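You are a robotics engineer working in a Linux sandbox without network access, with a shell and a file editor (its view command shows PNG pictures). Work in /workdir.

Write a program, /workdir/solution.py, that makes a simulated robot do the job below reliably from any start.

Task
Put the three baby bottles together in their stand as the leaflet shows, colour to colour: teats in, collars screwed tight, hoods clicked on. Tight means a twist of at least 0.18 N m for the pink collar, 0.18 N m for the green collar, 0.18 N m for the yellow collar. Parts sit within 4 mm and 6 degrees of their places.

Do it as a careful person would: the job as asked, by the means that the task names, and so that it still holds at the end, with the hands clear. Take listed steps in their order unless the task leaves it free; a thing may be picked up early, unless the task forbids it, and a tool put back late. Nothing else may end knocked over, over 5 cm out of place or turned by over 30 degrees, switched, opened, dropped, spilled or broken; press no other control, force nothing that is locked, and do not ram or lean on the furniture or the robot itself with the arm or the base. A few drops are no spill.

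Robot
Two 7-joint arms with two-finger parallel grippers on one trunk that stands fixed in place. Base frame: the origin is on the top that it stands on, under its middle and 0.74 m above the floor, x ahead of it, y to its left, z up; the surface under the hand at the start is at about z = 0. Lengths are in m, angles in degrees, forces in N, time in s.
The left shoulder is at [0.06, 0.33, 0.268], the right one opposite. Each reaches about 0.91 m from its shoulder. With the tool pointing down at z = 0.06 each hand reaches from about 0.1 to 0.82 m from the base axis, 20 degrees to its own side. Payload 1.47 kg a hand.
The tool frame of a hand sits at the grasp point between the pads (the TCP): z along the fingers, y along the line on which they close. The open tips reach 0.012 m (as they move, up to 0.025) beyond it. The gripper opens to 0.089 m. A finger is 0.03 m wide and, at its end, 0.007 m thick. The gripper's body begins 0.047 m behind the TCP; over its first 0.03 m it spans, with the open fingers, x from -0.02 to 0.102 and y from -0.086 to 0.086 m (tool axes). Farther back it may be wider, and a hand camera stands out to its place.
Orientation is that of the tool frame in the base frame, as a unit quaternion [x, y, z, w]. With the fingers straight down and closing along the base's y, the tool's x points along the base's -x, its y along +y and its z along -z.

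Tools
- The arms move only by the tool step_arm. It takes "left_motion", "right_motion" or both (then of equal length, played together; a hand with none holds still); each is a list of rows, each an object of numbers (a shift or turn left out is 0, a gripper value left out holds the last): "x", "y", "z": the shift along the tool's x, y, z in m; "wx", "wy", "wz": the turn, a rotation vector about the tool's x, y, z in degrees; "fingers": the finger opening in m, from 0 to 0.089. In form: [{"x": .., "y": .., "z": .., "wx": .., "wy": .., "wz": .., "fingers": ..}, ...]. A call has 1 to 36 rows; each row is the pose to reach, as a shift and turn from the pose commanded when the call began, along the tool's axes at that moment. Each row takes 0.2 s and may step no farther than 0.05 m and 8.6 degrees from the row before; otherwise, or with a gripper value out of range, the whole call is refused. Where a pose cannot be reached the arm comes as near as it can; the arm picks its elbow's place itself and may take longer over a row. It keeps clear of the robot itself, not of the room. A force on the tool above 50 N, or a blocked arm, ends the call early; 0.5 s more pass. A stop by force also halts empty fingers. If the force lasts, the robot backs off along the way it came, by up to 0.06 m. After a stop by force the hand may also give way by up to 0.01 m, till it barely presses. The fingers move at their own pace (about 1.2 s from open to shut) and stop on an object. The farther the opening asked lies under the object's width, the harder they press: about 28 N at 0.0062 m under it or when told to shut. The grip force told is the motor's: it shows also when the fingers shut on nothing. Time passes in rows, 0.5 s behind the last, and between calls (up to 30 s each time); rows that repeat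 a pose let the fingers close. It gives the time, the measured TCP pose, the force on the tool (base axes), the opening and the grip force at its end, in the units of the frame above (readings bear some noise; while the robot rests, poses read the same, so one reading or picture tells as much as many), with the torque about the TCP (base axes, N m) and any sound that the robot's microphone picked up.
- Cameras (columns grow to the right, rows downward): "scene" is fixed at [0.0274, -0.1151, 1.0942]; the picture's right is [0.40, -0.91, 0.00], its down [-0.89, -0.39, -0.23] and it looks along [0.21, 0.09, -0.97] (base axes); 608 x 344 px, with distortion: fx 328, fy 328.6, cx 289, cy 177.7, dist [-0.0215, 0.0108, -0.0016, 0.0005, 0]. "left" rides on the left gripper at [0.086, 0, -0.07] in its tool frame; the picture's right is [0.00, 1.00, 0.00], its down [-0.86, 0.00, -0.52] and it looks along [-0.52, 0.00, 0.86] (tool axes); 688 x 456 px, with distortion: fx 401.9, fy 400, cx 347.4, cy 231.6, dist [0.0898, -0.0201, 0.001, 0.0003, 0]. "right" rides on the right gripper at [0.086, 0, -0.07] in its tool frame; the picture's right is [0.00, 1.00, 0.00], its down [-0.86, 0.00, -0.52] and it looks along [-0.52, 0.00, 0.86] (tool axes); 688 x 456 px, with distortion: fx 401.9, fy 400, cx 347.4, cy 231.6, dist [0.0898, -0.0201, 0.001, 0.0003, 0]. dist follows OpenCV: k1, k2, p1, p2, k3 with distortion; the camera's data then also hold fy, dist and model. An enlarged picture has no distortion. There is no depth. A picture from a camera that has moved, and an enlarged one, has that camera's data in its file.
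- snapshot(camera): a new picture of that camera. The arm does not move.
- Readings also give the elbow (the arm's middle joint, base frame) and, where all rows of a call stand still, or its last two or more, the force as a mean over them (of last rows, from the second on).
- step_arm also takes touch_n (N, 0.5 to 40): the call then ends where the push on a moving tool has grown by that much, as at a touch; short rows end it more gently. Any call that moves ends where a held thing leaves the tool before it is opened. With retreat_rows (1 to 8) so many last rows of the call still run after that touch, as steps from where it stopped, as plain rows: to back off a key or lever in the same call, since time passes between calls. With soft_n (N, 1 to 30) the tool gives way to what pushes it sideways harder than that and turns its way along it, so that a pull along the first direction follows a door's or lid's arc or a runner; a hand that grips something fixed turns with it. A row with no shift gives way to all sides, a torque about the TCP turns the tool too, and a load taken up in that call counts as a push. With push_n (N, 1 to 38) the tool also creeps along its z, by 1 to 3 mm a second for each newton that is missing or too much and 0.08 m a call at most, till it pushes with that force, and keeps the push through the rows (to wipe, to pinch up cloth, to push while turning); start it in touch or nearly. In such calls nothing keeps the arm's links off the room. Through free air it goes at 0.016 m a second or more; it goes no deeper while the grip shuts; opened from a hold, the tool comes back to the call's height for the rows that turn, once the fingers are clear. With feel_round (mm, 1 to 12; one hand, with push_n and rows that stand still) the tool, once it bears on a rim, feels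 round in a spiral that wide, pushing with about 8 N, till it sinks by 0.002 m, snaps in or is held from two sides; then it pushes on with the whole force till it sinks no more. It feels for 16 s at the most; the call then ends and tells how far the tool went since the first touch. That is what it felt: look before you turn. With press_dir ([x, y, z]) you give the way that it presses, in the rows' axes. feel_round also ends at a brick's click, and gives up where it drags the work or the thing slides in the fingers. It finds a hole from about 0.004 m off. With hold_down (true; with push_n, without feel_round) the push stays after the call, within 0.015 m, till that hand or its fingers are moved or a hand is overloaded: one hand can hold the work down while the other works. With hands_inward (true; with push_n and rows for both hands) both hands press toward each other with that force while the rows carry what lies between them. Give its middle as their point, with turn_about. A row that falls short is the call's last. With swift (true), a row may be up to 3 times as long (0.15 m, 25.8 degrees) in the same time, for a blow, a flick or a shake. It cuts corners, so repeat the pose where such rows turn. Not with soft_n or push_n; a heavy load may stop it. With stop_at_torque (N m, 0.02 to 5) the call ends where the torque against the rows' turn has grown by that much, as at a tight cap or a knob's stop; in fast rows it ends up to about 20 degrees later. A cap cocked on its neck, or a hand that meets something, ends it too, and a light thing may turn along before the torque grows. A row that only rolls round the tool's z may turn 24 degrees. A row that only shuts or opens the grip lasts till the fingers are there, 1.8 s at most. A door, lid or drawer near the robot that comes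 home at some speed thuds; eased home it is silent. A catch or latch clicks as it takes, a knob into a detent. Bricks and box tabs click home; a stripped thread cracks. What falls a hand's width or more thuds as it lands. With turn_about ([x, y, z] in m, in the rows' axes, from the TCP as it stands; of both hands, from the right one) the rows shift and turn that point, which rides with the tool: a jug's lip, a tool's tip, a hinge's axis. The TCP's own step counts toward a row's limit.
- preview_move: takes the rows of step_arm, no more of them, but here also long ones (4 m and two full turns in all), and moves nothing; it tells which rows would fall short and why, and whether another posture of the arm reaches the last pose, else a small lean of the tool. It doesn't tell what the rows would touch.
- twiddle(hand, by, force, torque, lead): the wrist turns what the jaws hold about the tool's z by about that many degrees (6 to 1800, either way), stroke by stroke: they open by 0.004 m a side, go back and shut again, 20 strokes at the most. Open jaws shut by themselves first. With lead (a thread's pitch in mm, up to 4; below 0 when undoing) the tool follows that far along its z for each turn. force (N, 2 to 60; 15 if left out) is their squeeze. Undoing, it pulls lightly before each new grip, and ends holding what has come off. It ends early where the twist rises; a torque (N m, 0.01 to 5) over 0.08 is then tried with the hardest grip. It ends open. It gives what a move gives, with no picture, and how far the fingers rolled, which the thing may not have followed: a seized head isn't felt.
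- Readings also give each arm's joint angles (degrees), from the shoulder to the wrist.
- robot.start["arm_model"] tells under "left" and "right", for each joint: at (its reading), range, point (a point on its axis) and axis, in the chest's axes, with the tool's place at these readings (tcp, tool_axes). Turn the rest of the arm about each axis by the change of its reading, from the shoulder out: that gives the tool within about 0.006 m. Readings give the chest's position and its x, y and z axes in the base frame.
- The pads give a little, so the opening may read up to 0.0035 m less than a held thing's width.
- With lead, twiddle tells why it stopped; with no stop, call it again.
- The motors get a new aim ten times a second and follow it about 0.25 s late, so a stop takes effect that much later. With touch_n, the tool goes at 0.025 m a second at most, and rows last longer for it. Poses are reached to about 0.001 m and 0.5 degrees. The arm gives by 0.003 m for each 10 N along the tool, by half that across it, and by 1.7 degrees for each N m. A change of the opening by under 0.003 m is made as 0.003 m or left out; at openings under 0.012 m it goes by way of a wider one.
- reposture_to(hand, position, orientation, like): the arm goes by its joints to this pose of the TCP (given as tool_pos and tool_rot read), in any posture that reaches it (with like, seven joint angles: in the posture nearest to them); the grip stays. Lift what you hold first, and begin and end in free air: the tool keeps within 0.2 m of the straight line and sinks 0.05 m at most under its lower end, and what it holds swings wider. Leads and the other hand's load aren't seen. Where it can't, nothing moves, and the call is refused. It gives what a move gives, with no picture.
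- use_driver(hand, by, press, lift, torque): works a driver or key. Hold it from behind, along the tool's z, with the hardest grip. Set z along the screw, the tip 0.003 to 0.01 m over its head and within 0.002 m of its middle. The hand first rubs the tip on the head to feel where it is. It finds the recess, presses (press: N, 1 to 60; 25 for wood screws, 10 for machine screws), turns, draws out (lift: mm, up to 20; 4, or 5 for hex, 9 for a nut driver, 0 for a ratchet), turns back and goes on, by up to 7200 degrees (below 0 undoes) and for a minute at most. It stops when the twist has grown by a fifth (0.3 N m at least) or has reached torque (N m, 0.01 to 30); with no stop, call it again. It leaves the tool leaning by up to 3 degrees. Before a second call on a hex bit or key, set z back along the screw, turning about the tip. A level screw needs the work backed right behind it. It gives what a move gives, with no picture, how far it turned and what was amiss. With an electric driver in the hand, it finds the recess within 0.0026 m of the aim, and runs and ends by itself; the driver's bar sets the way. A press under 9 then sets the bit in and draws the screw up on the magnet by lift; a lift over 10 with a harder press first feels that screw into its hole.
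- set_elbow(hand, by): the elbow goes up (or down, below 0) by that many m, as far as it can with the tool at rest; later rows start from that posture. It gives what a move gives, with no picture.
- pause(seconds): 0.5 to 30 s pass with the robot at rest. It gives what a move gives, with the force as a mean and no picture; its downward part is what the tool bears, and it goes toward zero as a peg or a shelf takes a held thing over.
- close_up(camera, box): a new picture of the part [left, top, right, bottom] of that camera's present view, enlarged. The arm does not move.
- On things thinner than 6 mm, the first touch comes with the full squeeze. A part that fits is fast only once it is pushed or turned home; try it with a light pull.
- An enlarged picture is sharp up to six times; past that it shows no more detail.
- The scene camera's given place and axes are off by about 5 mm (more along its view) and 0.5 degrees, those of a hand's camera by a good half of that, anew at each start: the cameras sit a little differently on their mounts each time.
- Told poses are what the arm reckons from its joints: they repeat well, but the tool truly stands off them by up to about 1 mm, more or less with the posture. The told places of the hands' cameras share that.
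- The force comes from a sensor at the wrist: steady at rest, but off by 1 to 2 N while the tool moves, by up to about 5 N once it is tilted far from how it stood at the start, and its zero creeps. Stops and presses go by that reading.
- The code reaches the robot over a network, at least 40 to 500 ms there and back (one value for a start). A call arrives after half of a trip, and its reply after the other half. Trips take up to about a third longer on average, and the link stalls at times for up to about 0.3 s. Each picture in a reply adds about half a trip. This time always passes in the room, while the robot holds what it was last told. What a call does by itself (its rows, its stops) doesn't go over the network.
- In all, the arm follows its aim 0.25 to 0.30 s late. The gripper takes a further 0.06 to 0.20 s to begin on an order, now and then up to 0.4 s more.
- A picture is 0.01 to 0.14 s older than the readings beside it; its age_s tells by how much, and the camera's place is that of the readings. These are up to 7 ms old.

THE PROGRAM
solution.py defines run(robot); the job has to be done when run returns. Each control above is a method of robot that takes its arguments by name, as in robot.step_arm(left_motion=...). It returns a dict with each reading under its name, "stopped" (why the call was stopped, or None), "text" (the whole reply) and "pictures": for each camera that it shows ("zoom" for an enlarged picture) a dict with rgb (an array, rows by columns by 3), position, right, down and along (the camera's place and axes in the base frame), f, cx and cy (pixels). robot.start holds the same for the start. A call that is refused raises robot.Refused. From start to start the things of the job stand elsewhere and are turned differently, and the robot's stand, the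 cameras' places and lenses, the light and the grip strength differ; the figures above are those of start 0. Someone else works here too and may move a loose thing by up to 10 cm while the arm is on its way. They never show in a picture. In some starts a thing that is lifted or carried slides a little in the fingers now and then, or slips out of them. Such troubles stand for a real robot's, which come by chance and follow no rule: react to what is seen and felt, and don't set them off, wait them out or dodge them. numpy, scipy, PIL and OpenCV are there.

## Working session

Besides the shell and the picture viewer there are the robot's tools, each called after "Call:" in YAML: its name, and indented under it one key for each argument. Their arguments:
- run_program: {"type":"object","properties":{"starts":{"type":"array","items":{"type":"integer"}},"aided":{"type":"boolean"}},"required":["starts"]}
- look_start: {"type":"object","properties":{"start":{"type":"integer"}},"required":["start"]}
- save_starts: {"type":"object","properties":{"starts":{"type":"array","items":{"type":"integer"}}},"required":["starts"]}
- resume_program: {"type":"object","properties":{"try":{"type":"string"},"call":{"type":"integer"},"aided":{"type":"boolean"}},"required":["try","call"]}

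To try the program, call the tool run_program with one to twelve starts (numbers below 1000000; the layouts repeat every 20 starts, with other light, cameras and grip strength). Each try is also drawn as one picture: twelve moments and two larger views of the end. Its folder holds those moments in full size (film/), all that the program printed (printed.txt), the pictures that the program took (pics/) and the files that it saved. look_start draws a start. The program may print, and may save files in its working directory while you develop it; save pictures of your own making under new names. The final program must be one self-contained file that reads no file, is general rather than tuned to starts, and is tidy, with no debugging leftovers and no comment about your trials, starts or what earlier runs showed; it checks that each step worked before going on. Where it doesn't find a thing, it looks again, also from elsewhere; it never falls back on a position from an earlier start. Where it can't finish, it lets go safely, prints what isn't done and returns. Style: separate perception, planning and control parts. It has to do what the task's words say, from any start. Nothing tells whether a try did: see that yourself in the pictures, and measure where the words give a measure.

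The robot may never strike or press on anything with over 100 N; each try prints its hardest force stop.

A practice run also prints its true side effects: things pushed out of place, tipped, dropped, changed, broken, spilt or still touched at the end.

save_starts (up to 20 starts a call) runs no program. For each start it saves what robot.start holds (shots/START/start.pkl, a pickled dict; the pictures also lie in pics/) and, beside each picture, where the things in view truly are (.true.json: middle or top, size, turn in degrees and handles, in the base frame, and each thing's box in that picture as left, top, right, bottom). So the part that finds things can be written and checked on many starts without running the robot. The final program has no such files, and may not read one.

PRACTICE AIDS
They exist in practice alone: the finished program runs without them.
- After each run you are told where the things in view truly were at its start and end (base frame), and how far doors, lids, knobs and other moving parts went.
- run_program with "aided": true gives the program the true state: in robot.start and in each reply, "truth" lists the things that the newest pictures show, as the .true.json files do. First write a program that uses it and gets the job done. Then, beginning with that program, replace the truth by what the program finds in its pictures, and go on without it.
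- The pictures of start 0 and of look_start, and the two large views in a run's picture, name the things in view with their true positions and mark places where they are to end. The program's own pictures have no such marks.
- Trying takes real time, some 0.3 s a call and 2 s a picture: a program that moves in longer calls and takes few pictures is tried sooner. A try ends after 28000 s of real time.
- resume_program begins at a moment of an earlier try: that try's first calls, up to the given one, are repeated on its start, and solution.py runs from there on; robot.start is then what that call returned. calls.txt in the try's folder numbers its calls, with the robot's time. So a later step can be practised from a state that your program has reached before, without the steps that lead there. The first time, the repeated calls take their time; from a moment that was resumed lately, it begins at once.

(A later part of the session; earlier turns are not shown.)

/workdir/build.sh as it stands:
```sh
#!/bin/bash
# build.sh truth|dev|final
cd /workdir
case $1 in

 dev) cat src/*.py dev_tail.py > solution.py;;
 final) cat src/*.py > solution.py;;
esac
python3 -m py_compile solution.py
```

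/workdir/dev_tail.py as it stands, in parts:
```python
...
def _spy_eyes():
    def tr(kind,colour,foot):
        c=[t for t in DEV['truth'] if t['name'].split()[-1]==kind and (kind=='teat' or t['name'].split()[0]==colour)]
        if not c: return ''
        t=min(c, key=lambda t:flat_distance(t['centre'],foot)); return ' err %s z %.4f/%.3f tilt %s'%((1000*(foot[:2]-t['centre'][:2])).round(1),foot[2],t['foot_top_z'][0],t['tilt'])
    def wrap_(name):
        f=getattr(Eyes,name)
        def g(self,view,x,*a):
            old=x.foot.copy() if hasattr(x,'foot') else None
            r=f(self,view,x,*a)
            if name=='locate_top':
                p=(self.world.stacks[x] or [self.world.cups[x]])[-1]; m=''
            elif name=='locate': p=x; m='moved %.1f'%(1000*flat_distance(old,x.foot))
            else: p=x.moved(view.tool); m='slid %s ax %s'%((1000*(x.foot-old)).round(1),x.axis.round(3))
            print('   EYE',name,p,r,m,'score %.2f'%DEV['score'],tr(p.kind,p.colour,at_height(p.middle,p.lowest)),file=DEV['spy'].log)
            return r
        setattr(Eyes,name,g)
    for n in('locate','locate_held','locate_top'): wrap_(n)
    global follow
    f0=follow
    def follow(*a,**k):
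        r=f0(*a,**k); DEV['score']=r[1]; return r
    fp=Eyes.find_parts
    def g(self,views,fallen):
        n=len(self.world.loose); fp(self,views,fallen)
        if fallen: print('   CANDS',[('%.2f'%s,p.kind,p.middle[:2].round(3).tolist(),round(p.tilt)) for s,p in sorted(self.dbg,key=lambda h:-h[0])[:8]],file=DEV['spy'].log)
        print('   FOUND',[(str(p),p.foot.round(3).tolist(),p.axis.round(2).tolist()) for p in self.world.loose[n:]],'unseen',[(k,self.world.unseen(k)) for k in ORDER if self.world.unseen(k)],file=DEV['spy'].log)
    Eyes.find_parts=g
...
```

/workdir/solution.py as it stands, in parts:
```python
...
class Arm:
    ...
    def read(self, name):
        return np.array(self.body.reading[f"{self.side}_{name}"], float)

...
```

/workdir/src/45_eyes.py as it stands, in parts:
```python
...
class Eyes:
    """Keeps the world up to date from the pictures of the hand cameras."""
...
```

```bash
cd /workdir; cat src/50_planning.py
```

```text
# ----------------------------------------------------------------------------
# Planning
# ----------------------------------------------------------------------------

HOVER = 0.09
CRUISE = 0.135
TIGHT_MARGIN = 0.003
EASY_MARGIN = 0.015
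ROOMY_MARGIN = 0.035
SELF_MARGIN = 0.012
ARM_MARGIN = 0.02
HOLDER_OPENING = 0.068


def carry(balls, frames):
    """The balls as moved by each of the frames."""
    points = np.einsum("nab,pb->npa", frames[:, :3, :3], balls[:, :3]) + frames[:, None, :3, 3]
    return np.concatenate([points, np.broadcast_to(balls[:, 3:], (*points.shape[:2], 1))], 2)


def clearance(balls, solids):
    """For each set of balls, the least gap to the solids; gaps over 6 cm are not told apart."""
    gaps = np.minimum((balls[..., 2] - balls[..., 3]).min(1) + EASY_MARGIN, 0.06)
    reach = balls[..., 3].max() + 0.06
    low, high = balls[..., :3].min((0, 1)) - reach, balls[..., :3].max((0, 1)) + reach
    for solid in solids:
        extent = np.abs(solid.frame[:3, :3]) @ solid.half + solid.skin
        if np.all(solid.frame[:3, 3] + extent > low) and np.all(solid.frame[:3, 3] - extent < high):
            gaps = np.minimum(gaps, (solid.distance(balls[..., :3]) - balls[..., 3]).min(1))
    return gaps


@dataclass
class Visit:
    """A tool pose that an arm reaches by coming straight down from the posture `above`."""
    side: str
    pose: np.ndarray
    above: np.ndarray
    joints: np.ndarray
    cost: float


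class Planner:
    """Chooses arms, tool poses, postures and routes that keep clear of all that is known."""

    def __init__(self, start, world):
        self.world = world
        chest = np.array(start["chest position"])
        self.arms = {side: Kinematics(start["arm_model"][side], chest) for side in SIDES}
        self.link_balls = {side: [(link, solid.balls()) for link, solid in link_solids(arm) if link >= 3]
                           for side, arm in self.arms.items()}
        self.shunned = []    # visits that went wrong
        self.homes = {side: self.upright_posture(side, 30.0, 0.30, 0.38) for side in SIDES}

    @functools.lru_cache(maxsize=None)
    def upright_posture(self, side, outward, radius, height, tilt=0.0):
        """A plain posture, given by the hand's place around the arm's own base."""
        azimuth = outward if side == "left" else -outward
        position = at_height(self.arms[side].shoulder + radius * heading(azimuth), height)
        return self.postures(side, frame_at(position, tool_axes(azimuth + 180.0, tilt)))[0][0]

    def turns_over_stand(self, side):
        """Three postures that look at the stand from close by, the hand turned differently in each."""
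        way = self.world.stand()[:3, 3] - at_height(self.arms[side].shoulder, 0.0)
        outward = bearing(way) * (1 if side == "left" else -1)
        joints = self.upright_posture(side, outward, float(np.clip(np.linalg.norm(way), 0.27, 0.55)), 0.21)
        return [np.r_[joints[:6], roll] for roll in (-115.0, 0.0, 115.0)]

    def postures(self, side, pose):
        """The postures for a tool pose and how strained each is, the easiest first."""
        arm = self.arms[side]
        found = arm.solve(pose[:3, 3], pose[:3, :3], 2.0)
        found = found[plain(found)]
        near_limit = np.maximum(14.0 - np.minimum(found - arm.low, arm.high - found), 0.0) / 10.0
        strain = (np.abs(found[:, 2]) / 90 + np.abs(found[:, 4]) / 180 + (found[:, 6] / 250) ** 2
                  + (found[:, 0] / 130) ** 4 + (near_limit ** 2).sum(1))
        order = np.argsort(strain)
        return found[order], strain[order]

    def arm_solids(self, side, joints, opening):
        frames = self.arms[side].links(joints)[0]
        return ([solid.moved(frames[link], ARM_MARGIN) for link, solid in link_solids(self.arms[side])]
                + [solid.moved(frames[7]) for solid in hand_solids(opening)])

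    def obstacles(self, side, other_joints=None, other_opening=0.089, without=()):
        """All that this arm must keep clear of; the other arm is at home unless told."""
        other = opposite(side)
        solids = self.arm_solids(other, self.homes[other] if other_joints is None else other_joints, other_opening)
        solids += [Solid.rod((0, 0, 0), (0, 0, 0.07), 0.055), Solid.box((-0.1, 0.07), (-0.03, 0.03), (0.0, 0.13)),
                   Solid.rod((0, 0, 0.1), (-0.1, 0, 1.0), 0.045)]
        for arm, margin in ((self.arms[side], SELF_MARGIN), (self.arms[other], 0.06)):
            solids += [Solid.rod(at_height(arm.shoulder, 0.0), arm.shoulder, 0.052 + margin),
                       Solid(frame_at(at_height(arm.shoulder, 0.0)), (0.064, 0.064, 0.014), cylinder=True)]
        parts = self.world.parts()
        for part in parts:
            if part not in without:
                solids += Solid.around(part)
        if self.world.cups:
            solids.append(Solid(self.world.stand(), PLATE * (0.5, 0.5, 1.0)))
        if self.world.leaflet is not None:
            width, depth, height = LEAFLET
            slope = frame_at((0, 0, 0), turns((0, 1, 0), math.atan2(depth, height)))
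            board = Solid.box((-0.005, 0.1), (-width / 2 - 0.01, width / 2 + 0.01), (0, math.hypot(depth, height)))
            solids.append(board.moved(self.world.leaflet @ slope))
        for s in (1, -1):
            wall = max([0.48] + [s * part.foot[1] for part in parts]) + 0.17
            solids.append(Solid.box((-1, 2), (s * wall, s * 2.0), (0, 2)))
        return solids

    @staticmethod
    def tool_balls(opening, held):
        balls = hand_balls(round(opening, 3))
        return np.concatenate([balls] + [solid.balls() for solid in Solid.around(held)]) if held else balls

    def gaps(self, side, joints, opening, held, solids):
        frames = self.arms[side].links(joints)
        hand = self.tool_balls(opening, held)
        links = np.concatenate([carry(balls, frames[:, link]) for link, balls in self.link_balls[side]], 1)
        gaps = np.minimum(clearance(carry(hand, frames[:, 7]), solids), clearance(links, solids))
        for link, solid in link_solids(self.arms[side])[:2]:
            near = carry(hand, np.linalg.inv(frames[:, link]) @ frames[:, 7])
            gaps = np.minimum(gaps, (solid.distance(near[..., :3]) - near[..., 3]).min(1) - SELF_MARGIN)
        return gaps

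    @staticmethod
    def crowding(gap):
        return (np.maximum(0.025 - gap, 0.0) / 0.015) ** 2

    def visit(self, side, poses, costs, opening, solids, rise=HOVER):
        """The best of these tool poses that the arm reaches from above, or None."""
        arm, poses = self.arms[side], np.array(poses)
        heights = np.linspace(0.0, rise, 4)
        balls = self.tool_balls(opening, None)
        gaps = np.min([clearance(carry(balls, frame_at(h * UP) @ poses), solids) for h in heights[:3]], 0)
        costs = np.array(costs) + self.crowding(gaps)
        for failed in self.shunned:
            if failed.side == side and flat_distance(failed.pose[:3, 3], poses[0, :3, 3]) < 0.03:
                costs += 2.0 + 3.0 * (np.abs(poses[:, :3, :3] - failed.pose[:3, :3]).max((1, 2)) < 0.5)
        best = None
        for k in np.argsort(costs):
            if gaps[k] < TIGHT_MARGIN or (best and costs[k] >= best.cost):
                continue
            found, strain = self.postures(side, poses[k])
            for joints, effort in list(zip(found, strain))[:16:3]:
                if best and costs[k] + effort >= best.cost:
                    break
                path = [joints]
                for h in heights[1:]:
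                    if path[-1] is not None:
                        path.append(arm.follow(path[-1], poses[k][:3, 3] + h * UP, poses[k][:3, :3]))
                if path[-1] is None:
                    continue
                gap = self.gaps(side, np.array(path), opening, None, solids).min()
                cost = costs[k] + effort + self.crowding(gap) - self.crowding(gaps[k])
                if gap >= TIGHT_MARGIN and (not best or cost < best.cost):
                    best = Visit(side, poses[k], path[-1], joints, cost)
        return best

    def grasp(self, side, part, tilt):
        """How to take an upright part, the fingers leaning by `tilt`."""
        shape = part.shape
        pad = np.array([0.009 * np.sign(tilt), 0.0, tip_reach(shape.width)])
        touched = part.foot + (shape.grip + 0.006 * abs(math.sin(math.radians(tilt)))) * UP
        poses = [frame_at(touched - axes @ pad, axes) for axes in (tool_axes(y, tilt) for y in range(0, 360, 10))]
        return self.visit(side, poses, np.zeros(len(poses)), jaws_for(part), self.obstacles(side, without=[part]))

    def placing(self, side, held, foot, without=()):
        """How to stand the held part (given in the tool frame) with its foot there."""
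        poses = [upright_pose(held, foot, yaw) for yaw in range(0, 360, 10)]
        return self.visit(side, poses, np.zeros(len(poses)), jaws_for(held), self.obstacles(side, without=without))

    def transfer(self, part, foot, without=()):
        """The best grasp from which the same arm can stand the part with its foot there, or None."""
        best, least = None, math.inf
        for tilt in (0, -12, 12, -24, 24, -36, 36):
            for side in SIDES:
                cost = abs(tilt) / 8.0
                grasp = self.grasp(side, part, tilt) if cost < least else None
                if grasp and cost + grasp.cost < least:
                    place = self.placing(side, part.moved(np.linalg.inv(grasp.pose)), foot, [part, *without])
                    if place and cost + grasp.cost + place.cost < least:
                        best, least = grasp, cost + grasp.cost + place.cost
        return best

    def setting_down(self, side, held, spots, tilt, without=()):
        """How to put the held part on the table at one of the spots, the tool tilted so; None if at none."""
        solids = self.obstacles(side, without=without)
        for spot in spots:
            poses = [table_pose(held, spot, tool_axes(yaw, tilt)) for yaw in range(0, 360, 10)]
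            visit = self.visit(side, poses, np.zeros(len(poses)), jaws_for(held), solids)
            if visit:
                return visit
        return None

    def fallen_grasp(self, side, part, tilt, yaws):
        """How to take a part that has fallen over by its waist, with the pads on both sides of its axis."""
        shape = part.shape
        pad = np.array([0.003 * np.sign(tilt), 0.0, tip_reach(shape.width) - 0.010])
        poses = [off_table(frame_at(part.foot + shape.waist * part.axis - axes @ pad, axes), shape.width)
                 for axes in (tool_axes(yaw, tilt) for yaw in yaws)]
        return self.visit(side, poses, np.zeros(len(poses)), jaws_for(part), self.obstacles(side))

    def righting(self, part):
        """A grasp on a fallen part and the tool's tilt for setting it down nearer to upright, or None.

        Where no hand can turn it up as it lies, it is only moved to a roomier place.
        """
        lies, lean = min(part.shape.falls, key=lambda fall: abs(fall[0] - part.tilt))
        spots = self.free_spots(part, part.middle)[:6]
        toward_top = bearing(part.axis)
        turning_up = [(tilt, tilt - np.sign(tilt) * (lies - lean), [toward_top + 180.0 * (tilt > 0)])
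                      for tilt in (30, 35, 40, 25, 20, -60, -55, -50)]
        moving = [(tilt, tilt, [toward_top, toward_top + 180.0]) for tilt in (0, -20, 20, -40)]
        for ways in (turning_up, moving):
            best, least = None, math.inf
            for (tilt, after, yaws), side in itertools.product(ways, SIDES):
                grasp = self.fallen_grasp(side, part, tilt, range(0, 360, 15) if lies == 180 else yaws)
                if grasp and grasp.cost < least and after < 45:
                    held = part.moved(np.linalg.inv(grasp.pose))
                    down = self.setting_down(side, held, spots, after, [part])
                    drop = held.moved(down.pose).lowest if down else math.inf
                    if drop < 0.025 and grasp.cost + down.cost + drop / 0.003 < least:
                        best, least = (grasp, after), grasp.cost + down.cost + drop / 0.003
            if best:
                return best
        return None

    def pressing(self, colour):
        """How to bring the tips of the shut fingers onto the top of that stack, or None."""
        stack = self.world.stacks[colour]
        top = stack[-1].foot + (stack[-1].shape.height + tip_reach(0.0)) * UP
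        poses = [frame_at(top, tool_axes(yaw)) for yaw in range(0, 360, 10)]
        visits = [self.visit(side, poses, np.zeros(len(poses)), HOLDER_OPENING, self.obstacles(side, without=stack))
                  for side in SIDES]
        return min(filter(None, visits), key=lambda visit: visit.cost, default=None)

    def screwing(self, colour):
        """One hand around the bottle and one on its collar: both visits and the stroke, or None."""
        stack = self.world.stacks[colour]
        axis = at_height(stack[0].foot, 0.0)
        options = []
        for side in SIDES:
            solids = self.obstacles(side, without=stack)
            for slope, first in itertools.product((10, 16, 22), range(0, 360, 30)):
                turned = [tool_axes(yaw, slope - 90.0) for yaw in range(first, first + 30, 10)]
                poses = [frame_at(axis + 0.077 * UP - 0.011 * axes[:, 2], axes) for axes in turned]
                holder = self.visit(side, poses, [slope / 20.0] * len(poses), HOLDER_OPENING, solids, rise=0.11)
                if holder:
                    options.append(holder)
        best, least = None, math.inf
        for holder in sorted(options, key=lambda option: option.cost):
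            if holder.cost >= least:
                break
            turner, stroke = self.turning(holder, stack)
            if turner and holder.cost + turner.cost + 60.0 / stroke < least:
                best, least = (holder, turner, stroke), holder.cost + turner.cost + 60.0 / stroke
        return best

    def turning(self, holder, stack):
        """Where the free hand begins its strokes on the collar and how many degrees they span."""
        side, collar = opposite(holder.side), stack[-1]
        opening = collar.shape.width + 0.010
        solids = self.obstacles(side, holder.joints, SHAPES["bottle"].width, without=stack)
        position = at_height(collar.foot, SCREWED_DOWN + collar.shape.grip + tip_reach(collar.shape.width))
        best = (None, 0)
        for lead in (50, 40, 30, 20, 10):
            yaw = yaw_of(holder.pose[:3, :3]) + lead
            visit = self.visit(side, [frame_at(position, tool_axes(yaw))], [0.0], opening, solids)
            joints, stroke = visit and visit.joints, 0
            while visit and stroke < lead + 50:
                joints = self.arms[side].follow(joints, position, tool_axes(yaw - stroke - 10))
                if (joints is None or self.arms[side].room(joints) < 3.0
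                        or self.gaps(side, joints, opening, None, solids)[0] < TIGHT_MARGIN):
                    break
                stroke += 10
            if stroke >= max(20, best[1] + 1):
                best = (visit, stroke)
        return best

    def in_the_way(self, colour):
        """A loose part that, once gone, leaves room to screw that collar, or None."""
        loose, cup = self.world.loose, self.world.cups[colour]
        near = sorted((p for p in loose if flat_distance(p.foot, cup.foot) < 0.25),
                      key=lambda p: flat_distance(p.foot, cup.foot))
        for gone in [[part] for part in near] + [near[:k] for k in range(2, len(near) + 1)]:
            self.world.loose = [part for part in loose if part not in gone]
            plan = self.screwing(colour)
            self.world.loose = loose
            if plan:
                return gone[0]
        return None

    def free_spots(self, part, near):
        """Roomy places on the table, among the other things but away from the stand, the nearest first."""
        feet = np.array([other.foot for other in self.world.parts()] + [part.foot])
        low, high = np.minimum(feet.min(0), (0.25, -0.3, 0)), np.maximum(feet.max(0), (0.45, 0.3, 0))
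        spots = np.array([(x, y, 0.0) for x in np.arange(max(low[0], 0.15), high[0], 0.025)
                          for y in np.arange(low[1], high[1], 0.025)])
        solids = self.obstacles("left", without=[part])
        room = np.min([solid.distance(spots + 0.02 * UP) for solid in solids], 0)
        from_cups = np.min([np.linalg.norm(spots - cup.foot, axis=1) for cup in self.world.cups.values()], 0)
        cost = (np.linalg.norm(spots - at_height(near, 0.0), axis=1)
                + 5.0 * np.maximum(0.09 - room, 0.0) + 3.0 * np.maximum(0.22 - from_cups, 0.0))
        return [spots[k] for k in np.argsort(cost) if room[k] > 0.05][:40:3]

    def raised(self, side, joints, rise):
        position, axes = self.arms[side].pose(joints)
        for h in np.linspace(0.0, rise, 4)[1:]:
            if joints is not None:
                joints = self.arms[side].follow(joints, position + h * UP, axes)
        return joints

    def swivel(self, side, joints, goal):
        """Postures that lead toward the goal in small steps while the tool stays where it is."""
        arm, steps = self.arms[side], []
        position, axes = arm.pose(joints)
        while np.abs(goal - joints).max() > 10.0 and len(steps) < 12:
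            nearer = arm.follow(joints + (goal - joints) * min(1.0, 15.0 / np.abs(goal - joints).max()), position, axes)
            if nearer is None or np.linalg.norm(goal - nearer) > np.linalg.norm(goal - joints) - 3.0:
                break
            joints = nearer
            steps.append(joints)
        return steps

    def route(self, side, start, goal, opening, held, solids):
        """Postures to pass through, each joined to the next by plain joint motion, or None."""
        def gaps(joints):
            return self.gaps(side, joints, opening, held, solids)

        arm, chance = self.arms[side], np.random.default_rng(0)
        lifted = [self.raised(side, joints, rise) for joints in (start, goal) for rise in (0.05, 0.11, 0.18)]
        nodes = np.array([start, goal] + [joints for joints in lifted if joints is not None]
                         + [self.upright_posture(side, outward, radius, 0.42)
                            for outward in (-45, 0, 45) for radius in (0.28, 0.42)])
        roomy = np.r_[np.minimum(gaps(nodes[:2]) - 0.002, ROOMY_MARGIN), np.full(200, ROOMY_MARGIN)]
        tolls = {}

        def toll(a, b):
            steps = np.linspace(nodes[a], nodes[b], 2 + int(np.abs(nodes[a] - nodes[b]).max() / 3.0))
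            gap, wanted = gaps(steps).min(), min(roomy[a], roomy[b])
            if gap < min(wanted, TIGHT_MARGIN):
                return math.inf
            tool = arm.links(steps)[:, 7]
            lowest = carry(self.tool_balls(opening, held), tool)[1:, :, 2].min(1)
            skimmed = np.linalg.norm(np.diff(tool[:, :2, 3], axis=0), axis=1) @ np.maximum(CRUISE - lowest, 0.0)
            return 8000.0 * max(wanted - gap, 0.0) + 20000.0 * skimmed

        for spread in (15.0, 25.0, 40.0, 60.0):
            path = shortest_path(nodes, toll, tolls)
            if path:
                return list(nodes[path[1:]])
            picks = chance.integers(len(nodes), size=(2, 200))
            extra = (nodes[picks[0]] + chance.random((200, 1)) * (nodes[picks[1]] - nodes[picks[0]])
                     + chance.normal(0.0, spread, (200, 7)))
            extra = extra[(arm.room(extra) > 5.0) & plain(extra)]
            nodes = np.r_[nodes, extra[gaps(extra) > EASY_MARGIN][:25]]
        return None


def plain(joints):
    """Whether neither the upper arm nor the forearm is twisted far round."""
    return (np.abs(joints[:, 2]) < 75.0) & (np.abs(joints[:, 4]) < 115.0)


def shortest_path(nodes, toll, tolls):
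    """From the first posture to the second; a leg's toll is worked out only when the leg is tried."""
    costs = np.abs(nodes[:, None] - nodes).max(2) + 15.0
    while True:
        total = costs.copy()
        for (a, b), extra in tolls.items():
            total[a, b] = total[b, a] = costs[a, b] + extra
        before, path = dijkstra(total, indices=0, return_predecessors=True)[1], [1]
        while path[0] > 0:
            path.insert(0, int(before[path[0]]))
        if path[0] < 0:
            return None
        untried = [leg for leg in map(tuple, np.sort([path[:-1], path[1:]], 0).T) if leg not in tolls]
        if not untried:
            return path
        tolls.update((leg, toll(*leg)) for leg in untried)


def opposite(side):
    return "right" if side == "left" else "left"


def jaws_for(part):
    """The opening with which the fingers come to a part and leave it."""
    return round(2 * part.shape.radius + 0.014, 3)


def off_table(pose, opening):
    """The pose, raised as far as it takes to keep the hand off the table."""
    balls = hand_balls(round(opening, 3))
    heights = balls[:, :3] @ pose[2, :3] + pose[2, 3] - balls[:, 3]
    return frame_at(max(0.0, (np.where(balls[:, 2] > -0.04, 0.002, 0.008) - heights).max()) * UP) @ pose


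def table_pose(held, spot, axes):
    """The pose with these axes that brings the held part down on that spot, or as near as the hand gets."""
    part = held.moved(frame_at(np.zeros(3), axes))
    return off_table(frame_at(at_height(spot - part.middle, -part.lowest), axes), held.shape.width)


def upright_tilt(held):
    return math.degrees(math.atan2(-held.axis[0], -held.axis[2]))


def upright_pose(held, foot, yaw):
    """The tool pose that stands the held part upright with its foot there."""
    axes = tool_axes(yaw, upright_tilt(held))
    axes = rotation(np.cross(axes @ held.axis, UP)) @ axes
    return frame_at(foot - axes @ held.foot, axes)
```

```bash
cd /workdir; cat src/60_control.py
```

```text
# ----------------------------------------------------------------------------
# Control
# ----------------------------------------------------------------------------

ROW_KEYS = ("x", "y", "z", "wx", "wy", "wz")
TWIST_AIMED = 1.8 * TWIST_NEEDED
GIVE = 0.0002    # m by which an arm yields sideways for each newton


class Mishap(Exception):
    """A step did not go as planned."""


class Blocked(Mishap):
    """An arm did not get where it should; nothing on the table has changed."""


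class Body:
    """The robot and its latest readings."""

    def __init__(self, robot):
        self.robot = robot
        self.reading = robot.start
        self.heard = []

    def call(self, control, **arguments):
        try:
            self.reading = getattr(self.robot, control)(**arguments)
        except self.robot.Refused as refusal:
            raise Blocked(f"{control} was refused ({refusal})") from refusal
        if self.reading.get("heard"):
            self.heard.append(str(self.reading["heard"]))
        return self.reading


def shift_and_turn(start, end):
    """What leads from one tool pose to another, in the terms of a row."""
    change = np.linalg.inv(start) @ end
    return np.r_[change[:3, 3], np.degrees(rotation_vector(change[:3, :3]))]


def within(step, metres, degrees):
    return np.linalg.norm(step[:3]) < metres and np.linalg.norm(step[3:]) < degrees


class Arm:
    """One arm with its gripper, camera and wrist sensor."""

    def __init__(self, body, side):
        self.body, self.side = body, side
        self.held = None    # the part between the fingers, in the tool frame

    def read(self, name):
        return np.array(self.body.reading[f"{self.side}_{name}"], float)

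    @property
    def pose(self):
        return frame_at(self.read("tool_pos"), Rotation.from_quat(self.read("tool_rot")).as_matrix())

    @property
    def joints(self):
        return self.read("joint angles")

    @property
    def opening(self):
        return float(self.read("opening"))

    @property
    def force(self):
        return self.read("mean force" if f"{self.side}_mean force" in self.body.reading else "contact_force")

    def rest(self):
        self.body.call("pause", seconds=0.5)

    def picture(self):
        return self.body.robot.snapshot(camera=self.side)["pictures"][self.side]

    def play(self, rows, **options):
        """Runs the rows; tells whether they ran to their end."""
        return not self.body.call("step_arm", **{f"{self.side}_motion": rows}, **options)["stopped"]

    def move(self, target, pace=0.03, turn_pace=8.0, rest=0, **options):
        """Goes straight to a tool pose; tells whether nothing stopped it."""
        step = shift_and_turn(self.pose, target)
        count = max(1, math.ceil(np.linalg.norm(step[:3]) / pace), math.ceil(np.linalg.norm(step[3:]) / turn_pace))
        count = min(count, 36 - rest)
        return self.play([dict(zip(ROW_KEYS, (step * min(k / count, 1.0)).tolist()))
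                          for k in range(1, count + rest + 1)], **options)

    def is_at(self, target, metres=0.005, degrees=3.0):
        return within(shift_and_turn(self.pose, target), metres, degrees)

    def sweep(self, poses):
        """Goes through tool poses that lie close together, slower with a load; tells whether it got to the last."""
        pace = (0.025, 6.0) if self.held else (0.047, 8.0)
        rows, last = [], self.pose
        for pose, following in zip(poses, [*poses[1:], None]):
            if following is not None and within(shift_and_turn(last, following), *pace):
                continue
            row, last = shift_and_turn(self.pose, pose), pose
            rows.append(dict(zip(ROW_KEYS, row.tolist())))
            if following is None or len(rows) == 36 or np.linalg.norm(row[3:]) > 150.0:
                if not self.play(rows) or not self.is_at(pose):
                    return False
                rows, last = [], self.pose
        return True

    def shift(self, vector, **options):
        return self.move(frame_at(vector) @ self.pose, **options)

    def roll(self, degrees, sink=0.0, **options):
        """Turns about the tool's own axis; positive is the way that tightens."""
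        return self.move(self.pose @ frame_at(sink * UP, turns(UP, math.radians(degrees))), **options)

    def settle_at(self, target):
        """Goes to a tool pose in free air and takes out what the readings show to be left over."""
        for gain in (1.0, 0.5, 0.33):
            if gain < 1.0 and self.is_at(target, 0.0025, 1.5):
                ran = self.shift(gain * (target - self.pose)[:3, 3], rest=1)
            else:
                ran = self.move(target, rest=1)
            self.check_grip()
            if not ran or self.is_at(target, 0.0006, 1.0):
                break
        if not self.is_at(target, 0.003, 2.0):
            raise Blocked(f"the {self.side} hand does not get to its place")

    def fingers(self, opening):
        self.play([{"fingers": float(opening)}])

    def reposture(self, joints):
        """Takes another posture for the same tool pose."""
        self.body.call("reposture_to", hand=self.side, position=self.read("tool_pos").tolist(),
                       orientation=self.read("tool_rot").tolist(), like=joints.tolist())

    def grips(self, part):
        return abs(self.opening - part.shape.width) < 0.006 and self.read("finger_force") > 3.0

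    def check_grip(self):
        dropped = "left the tool" in (self.body.reading.get("stopped") or "")
        if self.held and (dropped or not self.grips(self.held)):
            part, self.held = self.held, None
            raise Mishap(f"the {part} slipped out of the fingers")

    def lower_to(self, height, press=3.0):
        """Lowers the tool till it bears on something or is at that height; tells the force and torque on it."""
        self.rest()
        free = np.array([self.force, self.read("ft_torque")])
        for _ in range(5):
            arrived = self.shift((height - self.pose[2, 3]) * UP, pace=0.003, touch_n=press)
            self.check_grip()
            if arrived:
                break
            self.shift(-0.0008 * UP, rest=3)
            if (self.force - free[0])[2] > 1.0:
                break
        return np.array([self.force, self.read("ft_torque")]) - free

    def insert(self, height):
        """Feels the held part into its place, where the tool is at that height; tells whether it got there."""
        shape = self.held.shape
        for attempt in range(5):
            force, torque = self.lower_to(height - 0.005)
            if self.pose[2, 3] < height + min((shape.entry - shape.seat) / 2, 0.008):
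                return True
            # The part bears on the side where it sticks out over a hole, or where it falls short of a neck.
            foot = self.pose[:3, :3] @ self.held.foot
            lever = at_height(np.cross(UP, torque - np.cross(foot, force)), 0.0) / max(force[2], 1.0)
            if np.linalg.norm(force[:2]) > max(0.8, 0.5 * force[2]):
                way = at_height(force, 0.0)
            elif np.linalg.norm(lever) > 0.009:
                way = lever if self.held.kind in ("collar", "hood") else -lever
            else:
                way = heading(100.0 * attempt)
            self.shift(0.004 * UP)
            self.shift(0.0012 * unit(way))
        return False

    def press_home(self, limit):
        """Pushes straight down, harder and harder, till a click is heard; tells whether it was."""
        spot, self.body.heard = self.pose[:3, 3], []
        for _ in range(24):
            if self.body.heard or self.force[2] > limit or self.pose[2, 3] < spot[2] - 0.008:
                break
            aside = at_height(spot - self.pose[:3, 3] + GIVE * self.force, 0.0)
            self.shift(aside - 0.0015 * UP, rest=2)
        clicked = any("snap" in sound or "click" in sound for sound in self.body.heard)
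        self.shift(GIVE * self.force)
        return clicked


class Screwing:
    """One hand turns a collar stroke by stroke while the other holds its bottle."""

    def __init__(self, turner, stroke, collar):
        self.turner, self.stroke, self.collar = turner, stroke, collar
        self.start = turner.pose
        self.zero = self.turner.read("ft_torque")[2]
        self.turned = 0.0

    @property
    def used(self):
        return wrap(yaw_of(self.start[:3, :3]) - yaw_of(self.turner.pose[:3, :3]))

    @property
    def twist(self):
        return self.turner.read("ft_torque")[2] - self.zero

    def let_go(self):
        self.turner.fingers(self.collar.shape.width + 0.010)
        self.turner.roll(-self.used, sink=-0.001 - THREAD_PITCH * self.used / 360.0)

    def regrip(self):
        if self.turner.opening < self.collar.shape.width + 0.005:
            self.let_go()
            if not self.turner.is_at(self.start, 0.0015):
                self.turner.settle_at(self.start)
        self.turner.fingers(0.0)
        if not self.turner.grips(self.collar):
            raise Mishap(f"the {self.collar} is not between the fingers")

    def turn(self, degrees, **options):
        before = self.used
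        finished = self.turner.roll(degrees, sink=THREAD_PITCH * degrees / 360.0, **options)
        self.turned += self.used - before
        return finished

    def run_down(self):
        """Turns till the collar begins to resist."""
        while self.turned < 1200.0:
            self.regrip()
            self.turner.shift(-0.001 * UP)
            while self.used < self.stroke - 5.0:
                if not self.turn(self.stroke - self.used, turn_pace=6.0, stop_at_torque=0.15):
                    return
        raise Mishap(f"the {self.collar} turns without getting tight")

    def tighten(self):
        """Goes on in small steps till the twist stays well over what is needed; tells the twist."""
        for _ in range(8):
            self.run_down()
            for _ in range(14):
                if self.used > self.stroke - 2.0:
                    self.regrip()
                self.turn(1.0)
                twists = [self.twist]
                while len(twists) < 4 and np.mean(twists) > TWIST_AIMED:
                    self.turner.rest()
                    twists.append(self.twist)
                if np.mean(twists) > TWIST_AIMED:
                    return float(np.mean(twists))
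        raise Mishap(f"the {self.collar} does not get tight")
```

```bash
cd /workdir; cat src/70_task.py; cat t_right.py; cat t_tr.py; cat t_show.sh
```

```text
# ----------------------------------------------------------------------------
# The job
# ----------------------------------------------------------------------------

# Where the hands look from: degrees outward, distance from the arm's base, height, tilt.
LOOKOUTS = (((-50, 0.30, 0.38, 0), (-42, 0.47, 0.40, -25), (0, 0.40, 0.40, -25), (35, 0.28, 0.38, 0)),
            ((-65, 0.36, 0.42, -10), (-25, 0.30, 0.42, -15), (-20, 0.52, 0.40, -25), (20, 0.46, 0.40, -20)))
OPEN = 0.089
TRIES = 7


class Job:
    def __init__(self, robot):
        self.body = Body(robot)
        self.world = World()
        self.planner = Planner(robot.start, self.world)
        self.arms = {side: Arm(self.body, side) for side in SIDES}
        self.eyes = Eyes(self.world, [np.zeros(3)] + [arm.shoulder for arm in self.planner.arms.values()])
        self.visit = None

    # Getting about

    def travel(self, arm, goal):
        other = self.arms[opposite(arm.side)]
        solids = self.planner.obstacles(arm.side, other.joints, other.opening)
        for _ in range(3):
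            route = self.planner.route(arm.side, arm.joints, goal, arm.opening, arm.held, solids)
            if route is None:
                raise Blocked(f"the {arm.side} arm finds no clear way")
            legs = zip([arm.joints, *route], route)
            path = np.concatenate([np.linspace(a, b, 2 + int(np.abs(b - a).max() * 4)) for a, b in legs])
            arrived = arm.sweep(self.planner.arms[arm.side].links(path)[:, 7])
            arm.check_grip()
            if arrived:
                return
            self.swivel(arm, path[np.abs(path - arm.joints).max(1).argmin()])
        raise Blocked(f"the {arm.side} arm does not get through")

    def swivel(self, arm, goal):
        """Brings the elbow to where the plan has it."""
        with contextlib.suppress(Blocked):
            for joints in self.planner.swivel(arm.side, arm.joints, goal):
                arm.reposture(joints)
        arm.check_grip()

    def go_above(self, visit):
        arm, self.visit = self.arms[visit.side], visit
        self.travel(arm, visit.above)
        if np.abs(arm.joints - visit.above).max() > 25.0:
            self.swivel(arm, visit.above)

    def park(self, side):
        arm, home = self.arms[side], self.planner.homes[side]
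        if not arm.is_at(self.planner.arms[side].links(home)[0, 7], 0.02, 10.0):
            self.travel(arm, home)

    # Looking around

    def look_from(self, side, postures):
        views = []
        self.park(opposite(side))
        for joints in postures:
            self.travel(self.arms[side], joints)
            views.append(self.eyes.view(self.arms[side]))
        self.park(side)
        return views

    def survey(self, fallen=True):
        """Looks over the table, and from further places if something is missing; tells what it saw."""
        world, views = self.world, []
        for lookouts in LOOKOUTS:
            for side in SIDES:
                views += self.look_from(side, [self.planner.upright_posture(side, *place) for place in lookouts])
            if world.leaflet is None:
                world.leaflet = find_leaflet(views)
            if not world.cups:
                self.eyes.find_stand(views)
            self.eyes.review(views)
            self.eyes.find_parts(views, fallen)
            fallen = True
            if world.cups and not any(world.unseen(kind) for kind in ORDER):
                break
        if not world.cups:
            raise Mishap("the stand is not to be seen")
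        return views

    def explore(self):
        for side in sorted(SIDES, key=lambda side: -abs(self.arms[side].pose[1, 3])):
            self.arms[side].shift(max(0.0, 0.38 - self.arms[side].pose[2, 3]) * UP)
            self.park(side)
        views = self.survey(fallen=False)
        for side in SIDES:
            views += self.look_from(side, self.planner.turns_over_stand(side))
        self.eyes.calibrate(views)

    # Taking and setting down

    def come_down_to(self, arm, part, grasp):
        """Brings the open fingers around the part, looking on the way; tells whether it stayed where it was."""
        planned = copy.deepcopy(part)
        fingertips = grasp.pose[2, 3] - tip_reach(jaws_for(part))
        for height in (max(2 * part.middle[2] - fingertips, 0.0) + 0.012, 0.0, None):
            if not self.eyes.locate(self.eyes.view(arm), part):
                raise Mishap(f"the {part} is not where it was")
            pose = motion(planned, part) @ grasp.pose
            if not within(shift_and_turn(grasp.pose, pose), 0.008, 8.0):
                arm.shift((pose[2, 3] + HOVER - arm.pose[2, 3]) * UP)
                return False
            if height:
                arm.settle_at(frame_at(height * UP) @ pose)
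            elif height is not None and not arm.move(pose, pace=0.005, touch_n=5.0):
                raise Mishap(f"the fingers met something on the way to the {part}")
        return True

    def pick(self, part, plan):
        """Takes the part with the grasp that `plan` gives for where it lies; tells which arm has it."""
        for _ in range(TRIES):
            grasp = plan()
            if grasp is None:
                raise Mishap(f"no hand can take the {part} where it has to go")
            arm = self.arms[grasp.side]
            self.park(opposite(arm.side))
            arm.fingers(jaws_for(part))
            self.go_above(grasp)
            if self.come_down_to(arm, part, grasp):
                break
        else:
            raise Mishap(f"the {part} does not stay in its place")
        arm.fingers(part.shape.squeeze)
        if not arm.grips(part):
            raise Mishap(f"the fingers did not close on the {part}")
        arm.held = part.moved(np.linalg.inv(arm.pose))
        arm.held.foot[1], arm.held.axis = 0.0, unit(arm.held.axis * (1, 0, 1))
        self.world.loose.remove(part)
        self.eyes.note_grip(self.eyes.view(arm), arm.held)
        arm.shift(HOVER * UP, pace=0.02)
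        arm.check_grip()
        return arm

    def let_go(self, arm):
        part, arm.held = arm.held.moved(arm.pose), None
        arm.fingers(jaws_for(part))
        arm.shift(HOVER * UP)
        return part

    def put_down(self, arm, tilt):
        """Sets the held part down on a roomy spot nearby, the tool tilted so."""
        part = arm.held.moved(arm.pose)
        visit = self.planner.setting_down(arm.side, arm.held, self.planner.free_spots(part, part.middle), tilt)
        if visit is None:
            raise Blocked(f"there is no place to put the {part}")
        self.go_above(visit)
        arm.settle_at(frame_at(0.012 * UP) @ visit.pose)
        arm.lower_to(visit.pose[2, 3] - 0.002)
        part = self.let_go(arm)
        if part.upright:
            part.foot[2], part.axis = 0.0, UP.copy()
            self.world.loose.append(part)

    def set_aside(self, part):
        spots = self.planner.free_spots(part, part.foot)
        arm = self.pick(part, lambda: next(filter(None, (self.planner.transfer(part, spot) for spot in spots)), None))
        self.put_down(arm, upright_tilt(arm.held))

    def stand_up(self, part):
        """Turns a fallen part toward upright and looks how it has come to rest."""
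        def plan():
            grasp, self.tilt_after = self.planner.righting(part) or (None, None)
            return grasp

        self.put_down(self.pick(part, plan), self.tilt_after)
        self.clear_hands()
        self.survey()

    # The steps of the leaflet

    def look_at_stack(self, view, colour):
        if self.eyes.locate_top(view, colour) is None:
            raise Mishap(f"the {colour} place does not look as it should")

    def fit(self, kind, colour):
        world, stack, shape = self.world, self.world.stacks[colour], SHAPES[kind]
        parts = [part for part in world.loose if part.kind == kind and part.colour in (colour, "beige")]
        if not parts:
            raise Mishap(f"no {kind} for the {colour} place is to be seen")
        seat = world.seat(kind, colour)
        part = min(parts, key=lambda part: flat_distance(part.foot, seat))
        arm = self.pick(part, lambda: self.planner.transfer(part, seat, stack))
        visit = self.planner.placing(arm.side, arm.held, seat, stack)
        if visit is None:
            raise Mishap(f"the {arm.held} cannot be brought to its place")
        self.go_above(visit)
        for _ in range(3):
            view = self.eyes.view(arm)
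            self.eyes.locate_held(view, arm.held)
            self.look_at_stack(view, colour)
            target = upright_pose(arm.held, world.seat(kind, colour), yaw_of(visit.pose[:3, :3]))
            arm.settle_at(frame_at((shape.entry - shape.seat + 0.006) * UP) @ target)
            if arm.insert(target[2, 3]):
                break
            arm.shift((target[2, 3] + HOVER - arm.pose[2, 3]) * UP)
            arm.check_grip()
        else:
            raise Mishap(f"the {arm.held} does not go into its place")
        clicked = kind == "hood" and arm.press_home(22.0)
        part = self.let_go(arm)
        part.foot, part.axis, part.fast = world.seat(kind, colour), UP.copy(), clicked
        stack.append(part)
        off = self.eyes.locate_top(self.eyes.view(arm), colour)
        if off is None or off > 0.003:
            stack.pop()
            raise Mishap(f"the {part} does not sit in its place")

    def fasten(self, kind, colour):
        if kind == "collar":
            self.screw(colour)
        else:
            self.click(colour)
        self.world.stacks[colour][-1].fast = True

    def click(self, colour):
        """Presses the hood on with the tips of the shut fingers."""
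        hood = self.world.stacks[colour][-1]
        visit = self.planner.pressing(colour)
        if visit is None:
            raise Mishap(f"no hand gets onto the {hood}")
        arm = self.arms[visit.side]
        self.park(opposite(arm.side))
        self.go_above(visit)
        self.look_at_stack(self.eyes.view(arm), colour)
        arm.fingers(0.0)
        target = frame_at(at_height(hood.foot, visit.pose[2, 3]), visit.pose[:3, :3])
        arm.settle_at(frame_at(0.012 * UP) @ target)
        arm.lower_to(target[2, 3] - 0.004)
        clicked = arm.press_home(33.0)
        arm.shift(HOVER * UP)
        if not clicked:
            raise Mishap(f"the {hood} does not click on")

    def screw(self, colour):
        stack = self.world.stacks[colour]
        bottle, collar = stack[0], stack[-1]
        plan = self.planner.screwing(colour)
        if plan is None:
            part = self.planner.in_the_way(colour)
            if part is None:
                raise Mishap(f"the hands find no room to tighten the {collar}")
            self.set_aside(part)
            return self.screw(colour)
        hold, turn, stroke = plan
        holder, turner = self.arms[hold.side], self.arms[turn.side]
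        self.park(turner.side)
        holder.fingers(HOLDER_OPENING)
        self.go_above(hold)
        holder.settle_at(frame_at(0.09 * UP) @ hold.pose)
        if not holder.move(hold.pose, pace=0.005, touch_n=6.0):
            raise Mishap(f"the holding hand met something beside the {bottle}")
        holder.settle_at(hold.pose)
        holder.fingers(0.0)
        if not holder.grips(bottle):
            raise Mishap(f"the fingers did not close on the {bottle}")
        turner.fingers(collar.shape.width + 0.010)
        self.go_above(turn)
        self.look_at_stack(self.eyes.view(turner), colour)
        pose = frame_at(at_height(collar.foot, turn.pose[2, 3]), turn.pose[:3, :3])
        turner.settle_at(frame_at(0.03 * UP) @ pose)
        if not turner.move(pose, pace=0.005, touch_n=6.0):
            raise Mishap(f"the turning hand met something beside the {collar}")
        turner.settle_at(pose)
        screwing = Screwing(turner, stroke, collar)
        twist = screwing.tighten()
        print(f"The {collar} is tight: {twist:.2f} N m after {screwing.turned:.0f} degrees.")
        collar.foot[2], collar.fast = SCREWED_DOWN, True
        screwing.let_go()
        turner.shift(HOVER * UP)
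        self.park(turner.side)
        holder.fingers(HOLDER_OPENING)
        holder.shift(0.11 * UP)

    # Going through the job

    def clear_hands(self):
        """Frees the hands, the higher one first, and parks them; a held part is stood on the table."""
        for arm in sorted(self.arms.values(), key=lambda arm: -arm.pose[2, 3]):
            if not arm.held and arm.read("finger_force") > 3.0:
                arm.fingers(min(arm.opening + 0.015, OPEN))
            arm.shift(np.clip(0.26 - arm.pose[2, 3], 0.0, 0.13) * UP)
            with contextlib.suppress(Mishap):
                arm.check_grip()
            if arm.held:
                tilt = upright_tilt(arm.held)
                self.put_down(arm, tilt if -70.0 < tilt < 42.0 else 0.0)
            arm.fingers(OPEN)
            self.park(arm.side)

    def run(self):
        self.explore()
        failures, troubled, in_doubt = collections.Counter(), False, False
        while self.world.steps_left():
            step = verb, kind, colour = self.world.steps_left()[0]
            try:
                self.visit = None
                if troubled:
                    self.clear_hands()
                if in_doubt:
                    self.survey()
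                troubled = in_doubt = False
                fallen = [part for part in self.world.loose if not part.upright]
                if fallen:
                    failures[step] += 0.4
                    self.stand_up(fallen[0])
                elif step == self.world.steps_left()[0]:
                    getattr(self, verb)(kind, colour)
            except Mishap as mishap:
                print(f"Trouble with the {colour} {kind}: {mishap}.")
                failures[step] += 1
                if failures[step] >= TRIES:
                    return
                troubled, in_doubt = True, in_doubt or not isinstance(mishap, Blocked)
                if self.visit and isinstance(mishap, Blocked):
                    self.planner.shunned.append(self.visit)


def run(robot):
    job = Job(robot)
    try:
        job.run()
    except Mishap as mishap:
        print(f"Trouble: {mishap}.")
    finally:
        with contextlib.suppress(Mishap):
            job.clear_hands()
    left = [f"{verb} the {colour} {kind}" for verb, kind, colour in job.world.steps_left()]
    print(f"Not done: {', '.join(left)}." if left else "All three bottles are put together.")
import pickle,glob,time,sys
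exec(''.join(open(f).read() for f in sorted(glob.glob('src/*.py'))))
np.set_printoptions(precision=3,suppress=True,linewidth=200)
st=pickle.load(open('shots/0/start.pkl','rb')); rng=np.random.default_rng(1)
for kind,tilt in(('bottle',90),('teat',111),('hood',90),('collar',90),('collar',180),('hood',180)):
    out=[]; t=time.time()
    for r in ['029_start2','029_start3','029_start5','029_start6','029_start8','029_start9','029_start10','026_start7']:
        W,_=pickle.load(open(f'tmp/world_{r}.pkl','rb')); P=Planner(st,W); E=Eyes(W,[(.06,.33),(.06,-.33),(0,0)])
        k=ORDER.index(kind)
        for p in list(W.loose):
            if ORDER.index(p.kind)<k:
                c=p.colour if p.kind!='teat' else next(c for c in COLOURS if len(W.stacks[c])==1) if all(W.stacks.values()) else None
                if c: W.loose.remove(p); p.foot=W.seat(p.kind,c); W.stacks[c].append(p)
        o=next(p for p in W.loose if p.kind==kind); W.loose.remove(o)
        while 1:
            u=rng.random(); p=resting(kind,tilt,rng.random()*360).moved(frame_at(o.foot*(1-u)+u*W.stand()[:3,3]+np.r_[rng.normal(0,.05,2),0]))
            if E.is_free(p,W.parts()) and min(s.distance(circles(p,p.shape.pieces[0])).min() for s in P.obstacles('left')[20:])>0: break
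        W.loose.append(p); x=P.righting(p)
        out.append('None' if not x else '%s%d>%d(%.1f)'%(x[0].side[0],round(math.degrees(math.atan2(-x[0].pose[2,0],-x[0].pose[2,2]))),x[1],x[0].cost))
    print(kind,tilt,'%.0fs'%(time.time()-t),*out)
import sys,re,os,glob,numpy as np,collections
for d in sorted(sum([glob.glob(f'runs/{a}*') for a in sys.argv[1:]],[]),key=lambda x:int(x.split('start')[1])):
    L=open(d+'/trace.txt').read().split('\n'); S=collections.defaultdict(list); out=[]
    for i,l in enumerate(L):
        m=re.match(r'\s+EYE (\w+) (.*?) (True|False|None|[\d.e-]+) .*score ([\d.]+)',l)
        if m:
            S[m[1],m[2].split()[-1]].append(float(m[4]))
            if m[1]=='locate_held' and abs(np.array(l.split('slid [')[1].split(']')[0].split(),float)[[0,2]]).max()>.7 or m[1]=='locate_top' and (m[3]=='None' or float(m[3])>.0025) or m[1]=='locate' and (m[3]=='False' or float(l.split('moved ')[1].split()[0])>3.5): out.append(f'{i}:'+l[6:150])
        if 'MISHAP' in l or 'MOVED' in l or 'REFUSED' in l or 'thud' in l or 'crack' in l: out.append(f'{i}:'+l[:200])
    hops=sum('insert/shift' in l for l in L)//2; sw=sum('reposture' in l for l in L)
    print(d,'hops',hops,'swivel',sw,'min',' '.join(f'{k[0][7:8]}{k[1][:2]}{min(v):.2f}' for k,v in sorted(S.items())))
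    for o in out: print('     ',o)
#!/bin/bash
# t_show.sh run from to
sed -n "$2,$3p" runs/$1/trace.txt | sed -E 's/^([0-9]+) .*\/([a-z_]+\/[a-z_]+) /\1 \2 /; s/stopped in row ([0-9]+) \([a-z]+ hand\):/stop\1/; s/the force on the tool changed.*/touch/; s/, / /g; s/ +$//' | cut -c1-${4:-140}
```

```bash
cd /workdir; sed -i '/self.dbg=seen/d' src/45_eyes.py
python3 - <<'E'
s=open('dev_tail.py').read()
s=s.replace("""    fp=Eyes.find_parts
    def g(self,views,fallen):
        n=len(self.world.loose); fp(self,views,fallen)""","""    fp=Eyes.find_parts; cd=Eyes.candidates
    def c(self,*a):
        r=cd(self,*a); self.dbg+=r; return r
    Eyes.candidates=c
    def g(self,views,fallen):
        self.dbg=[]; n=len(self.world.loose); fp(self,views,fallen)""")
open('dev_tail.py','w').write(s)
E
./build.sh final; wc solution.py
```

```text
 1876  9833 88489 solution.py
```

Call:
run_program:
  starts: [109,108]

```text
start 109: the program ran to its end; ended at 885 s after 546 calls; force stops 0; side effects: none; picture: runs/036_start109/film.png
truly, at the start (base frame, m): bottle stand middle [0.463, -0.09, 0.02], turned 61.0 degrees; pink baby bottle middle [0.562, 0.205, 0.056], turned -171.0 degrees; teat middle [0.337, 0.37, 0.019], turned 152.0 degrees; green baby bottle middle [0.312, 0.181, 0.056], turned -103.0 degrees; teat middle [0.144, 0.004, 0.019], turned -146.0 degrees; yellow baby bottle middle [0.064, 0.153, 0.056], turned -120.0 degrees; teat middle [0.421, 0.114, 0.019], turned 109.0 degrees; pink collar middle [0.575, -0.287, 0.009], turned 11.0 degrees; pink hood middle [0.282, -0.111, 0.023], turned 42.0 degrees; green collar middle [0.507, -0.413, 0.009], turned 4.0 degrees; green hood middle [0.175, -0.141, 0.023], turned -85.0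 degrees; yellow collar middle [0.415, -0.352, 0.009], turned 27.0 degrees; yellow hood middle [0.172, -0.281, 0.023], turned 104.0 degrees; leaflet middle [0.722, -0.105, 0.133], turned -90.0 degrees
truly, at the end (base frame, m): bottle stand middle [0.463, -0.09, 0.02], turned 61.0 degrees; pink baby bottle middle [0.419, -0.169, 0.064], turned 148.0 degrees; teat middle [0.506, -0.012, 0.135], turned 104.0 degrees; green baby bottle middle [0.462, -0.09, 0.064], turned -154.0 degrees; teat middle [0.462, -0.091, 0.135], turned -117.0 degrees; yellow baby bottle middle [0.507, -0.011, 0.064], turned -118.0 degrees; teat middle [0.418, -0.169, 0.135], turned 87.0 degrees; pink collar middle [0.419, -0.169, 0.117], turned 24.0 degrees; pink hood middle [0.419, -0.169, 0.141], turned 22.0 degrees; green collar middle [0.462, -0.09, 0.117], turned -178.0 degrees; green hood middle [0.462, -0.09, 0.141], turned -73.0 degrees; yellow collar middle [0.507, -0.011, 0.117], turned -170.0 degrees
The pink collar is tight: 0.51 N m after 577 degrees.
The green collar is tight: 0.41 N m after 584 degrees.
The yellow collar is tight: 0.46 N m after 601 degrees.
All three bottles are put together.

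start 108: the program ran to its end; ended at 957 s after 550 calls; force stops 0; side effects: none; picture: runs/036_start108/film.png
truly, at the start (base frame, m): bottle stand middle [0.458, 0.05, 0.02], turned 108.0 degrees; pink baby bottle middle [0.282, 0.108, 0.056], turned -69.0 degrees; teat middle [0.237, 0.239, 0.019], turned 88.0 degrees; green baby bottle middle [0.29, -0.07, 0.056], turned 17.0 degrees; teat middle [0.184, -0.038, 0.019], turned -55.0 degrees; yellow baby bottle middle [0.113, 0.175, 0.056], turned 0.0 degrees; teat middle [0.353, 0.303, 0.019], turned -4.0 degrees; pink collar middle [0.197, -0.4, 0.009], turned 119.0 degrees; pink hood middle [0.474, -0.23, 0.023], turned 71.0 degrees; green collar middle [0.225, -0.172, 0.009], turned 116.0 degrees; green hood middle [0.377, -0.269, 0.023], turned -63.0 degrees; yellow collar middle [0.428, -0.54, 0.009], turned -42.0 degrees; yellow hood middle [0.432, -0.393, 0.023], turned -47.0 degrees; leaflet middle [0.72, -0.102, 0.133], turned -85.0 degrees
truly, at the end (base frame, m): bottle stand middle [0.459, 0.05, 0.02], turned 108.0 degrees; pink baby bottle middle [0.486, -0.037, 0.064], turned -63.0 degrees; teat middle [0.431, 0.135, 0.135], turned 36.0 degrees; green baby bottle middle [0.459, 0.049, 0.064], turned 27.0 degrees; teat middle [0.486, -0.037, 0.135], turned -99.0 degrees; yellow baby bottle middle [0.43, 0.135, 0.064], turned 39.0 degrees; teat middle [0.46, 0.049, 0.135], turned -24.0 degrees; pink collar middle [0.486, -0.037, 0.117], turned -34.0 degrees; pink hood middle [0.486, -0.037, 0.141], turned 104.0 degrees; green collar middle [0.459, 0.049, 0.117], turned -81.0 degrees; green hood middle [0.459, 0.049, 0.141], turned -11.0 degrees; yellow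 collar middle [0.43, 0.135, 0.117], turned 177.0 degrees; yellow hood middle [0.43, 0.135, 0.141], turned 23.0 degrees
The pink collar is tight: 0.45 N m after 579 degrees.
The green collar is tight: 0.46 N m after 588 degrees.
The yellow collar is tight: 0.34 N m after 584 degrees.
All three bottles are put together.
```

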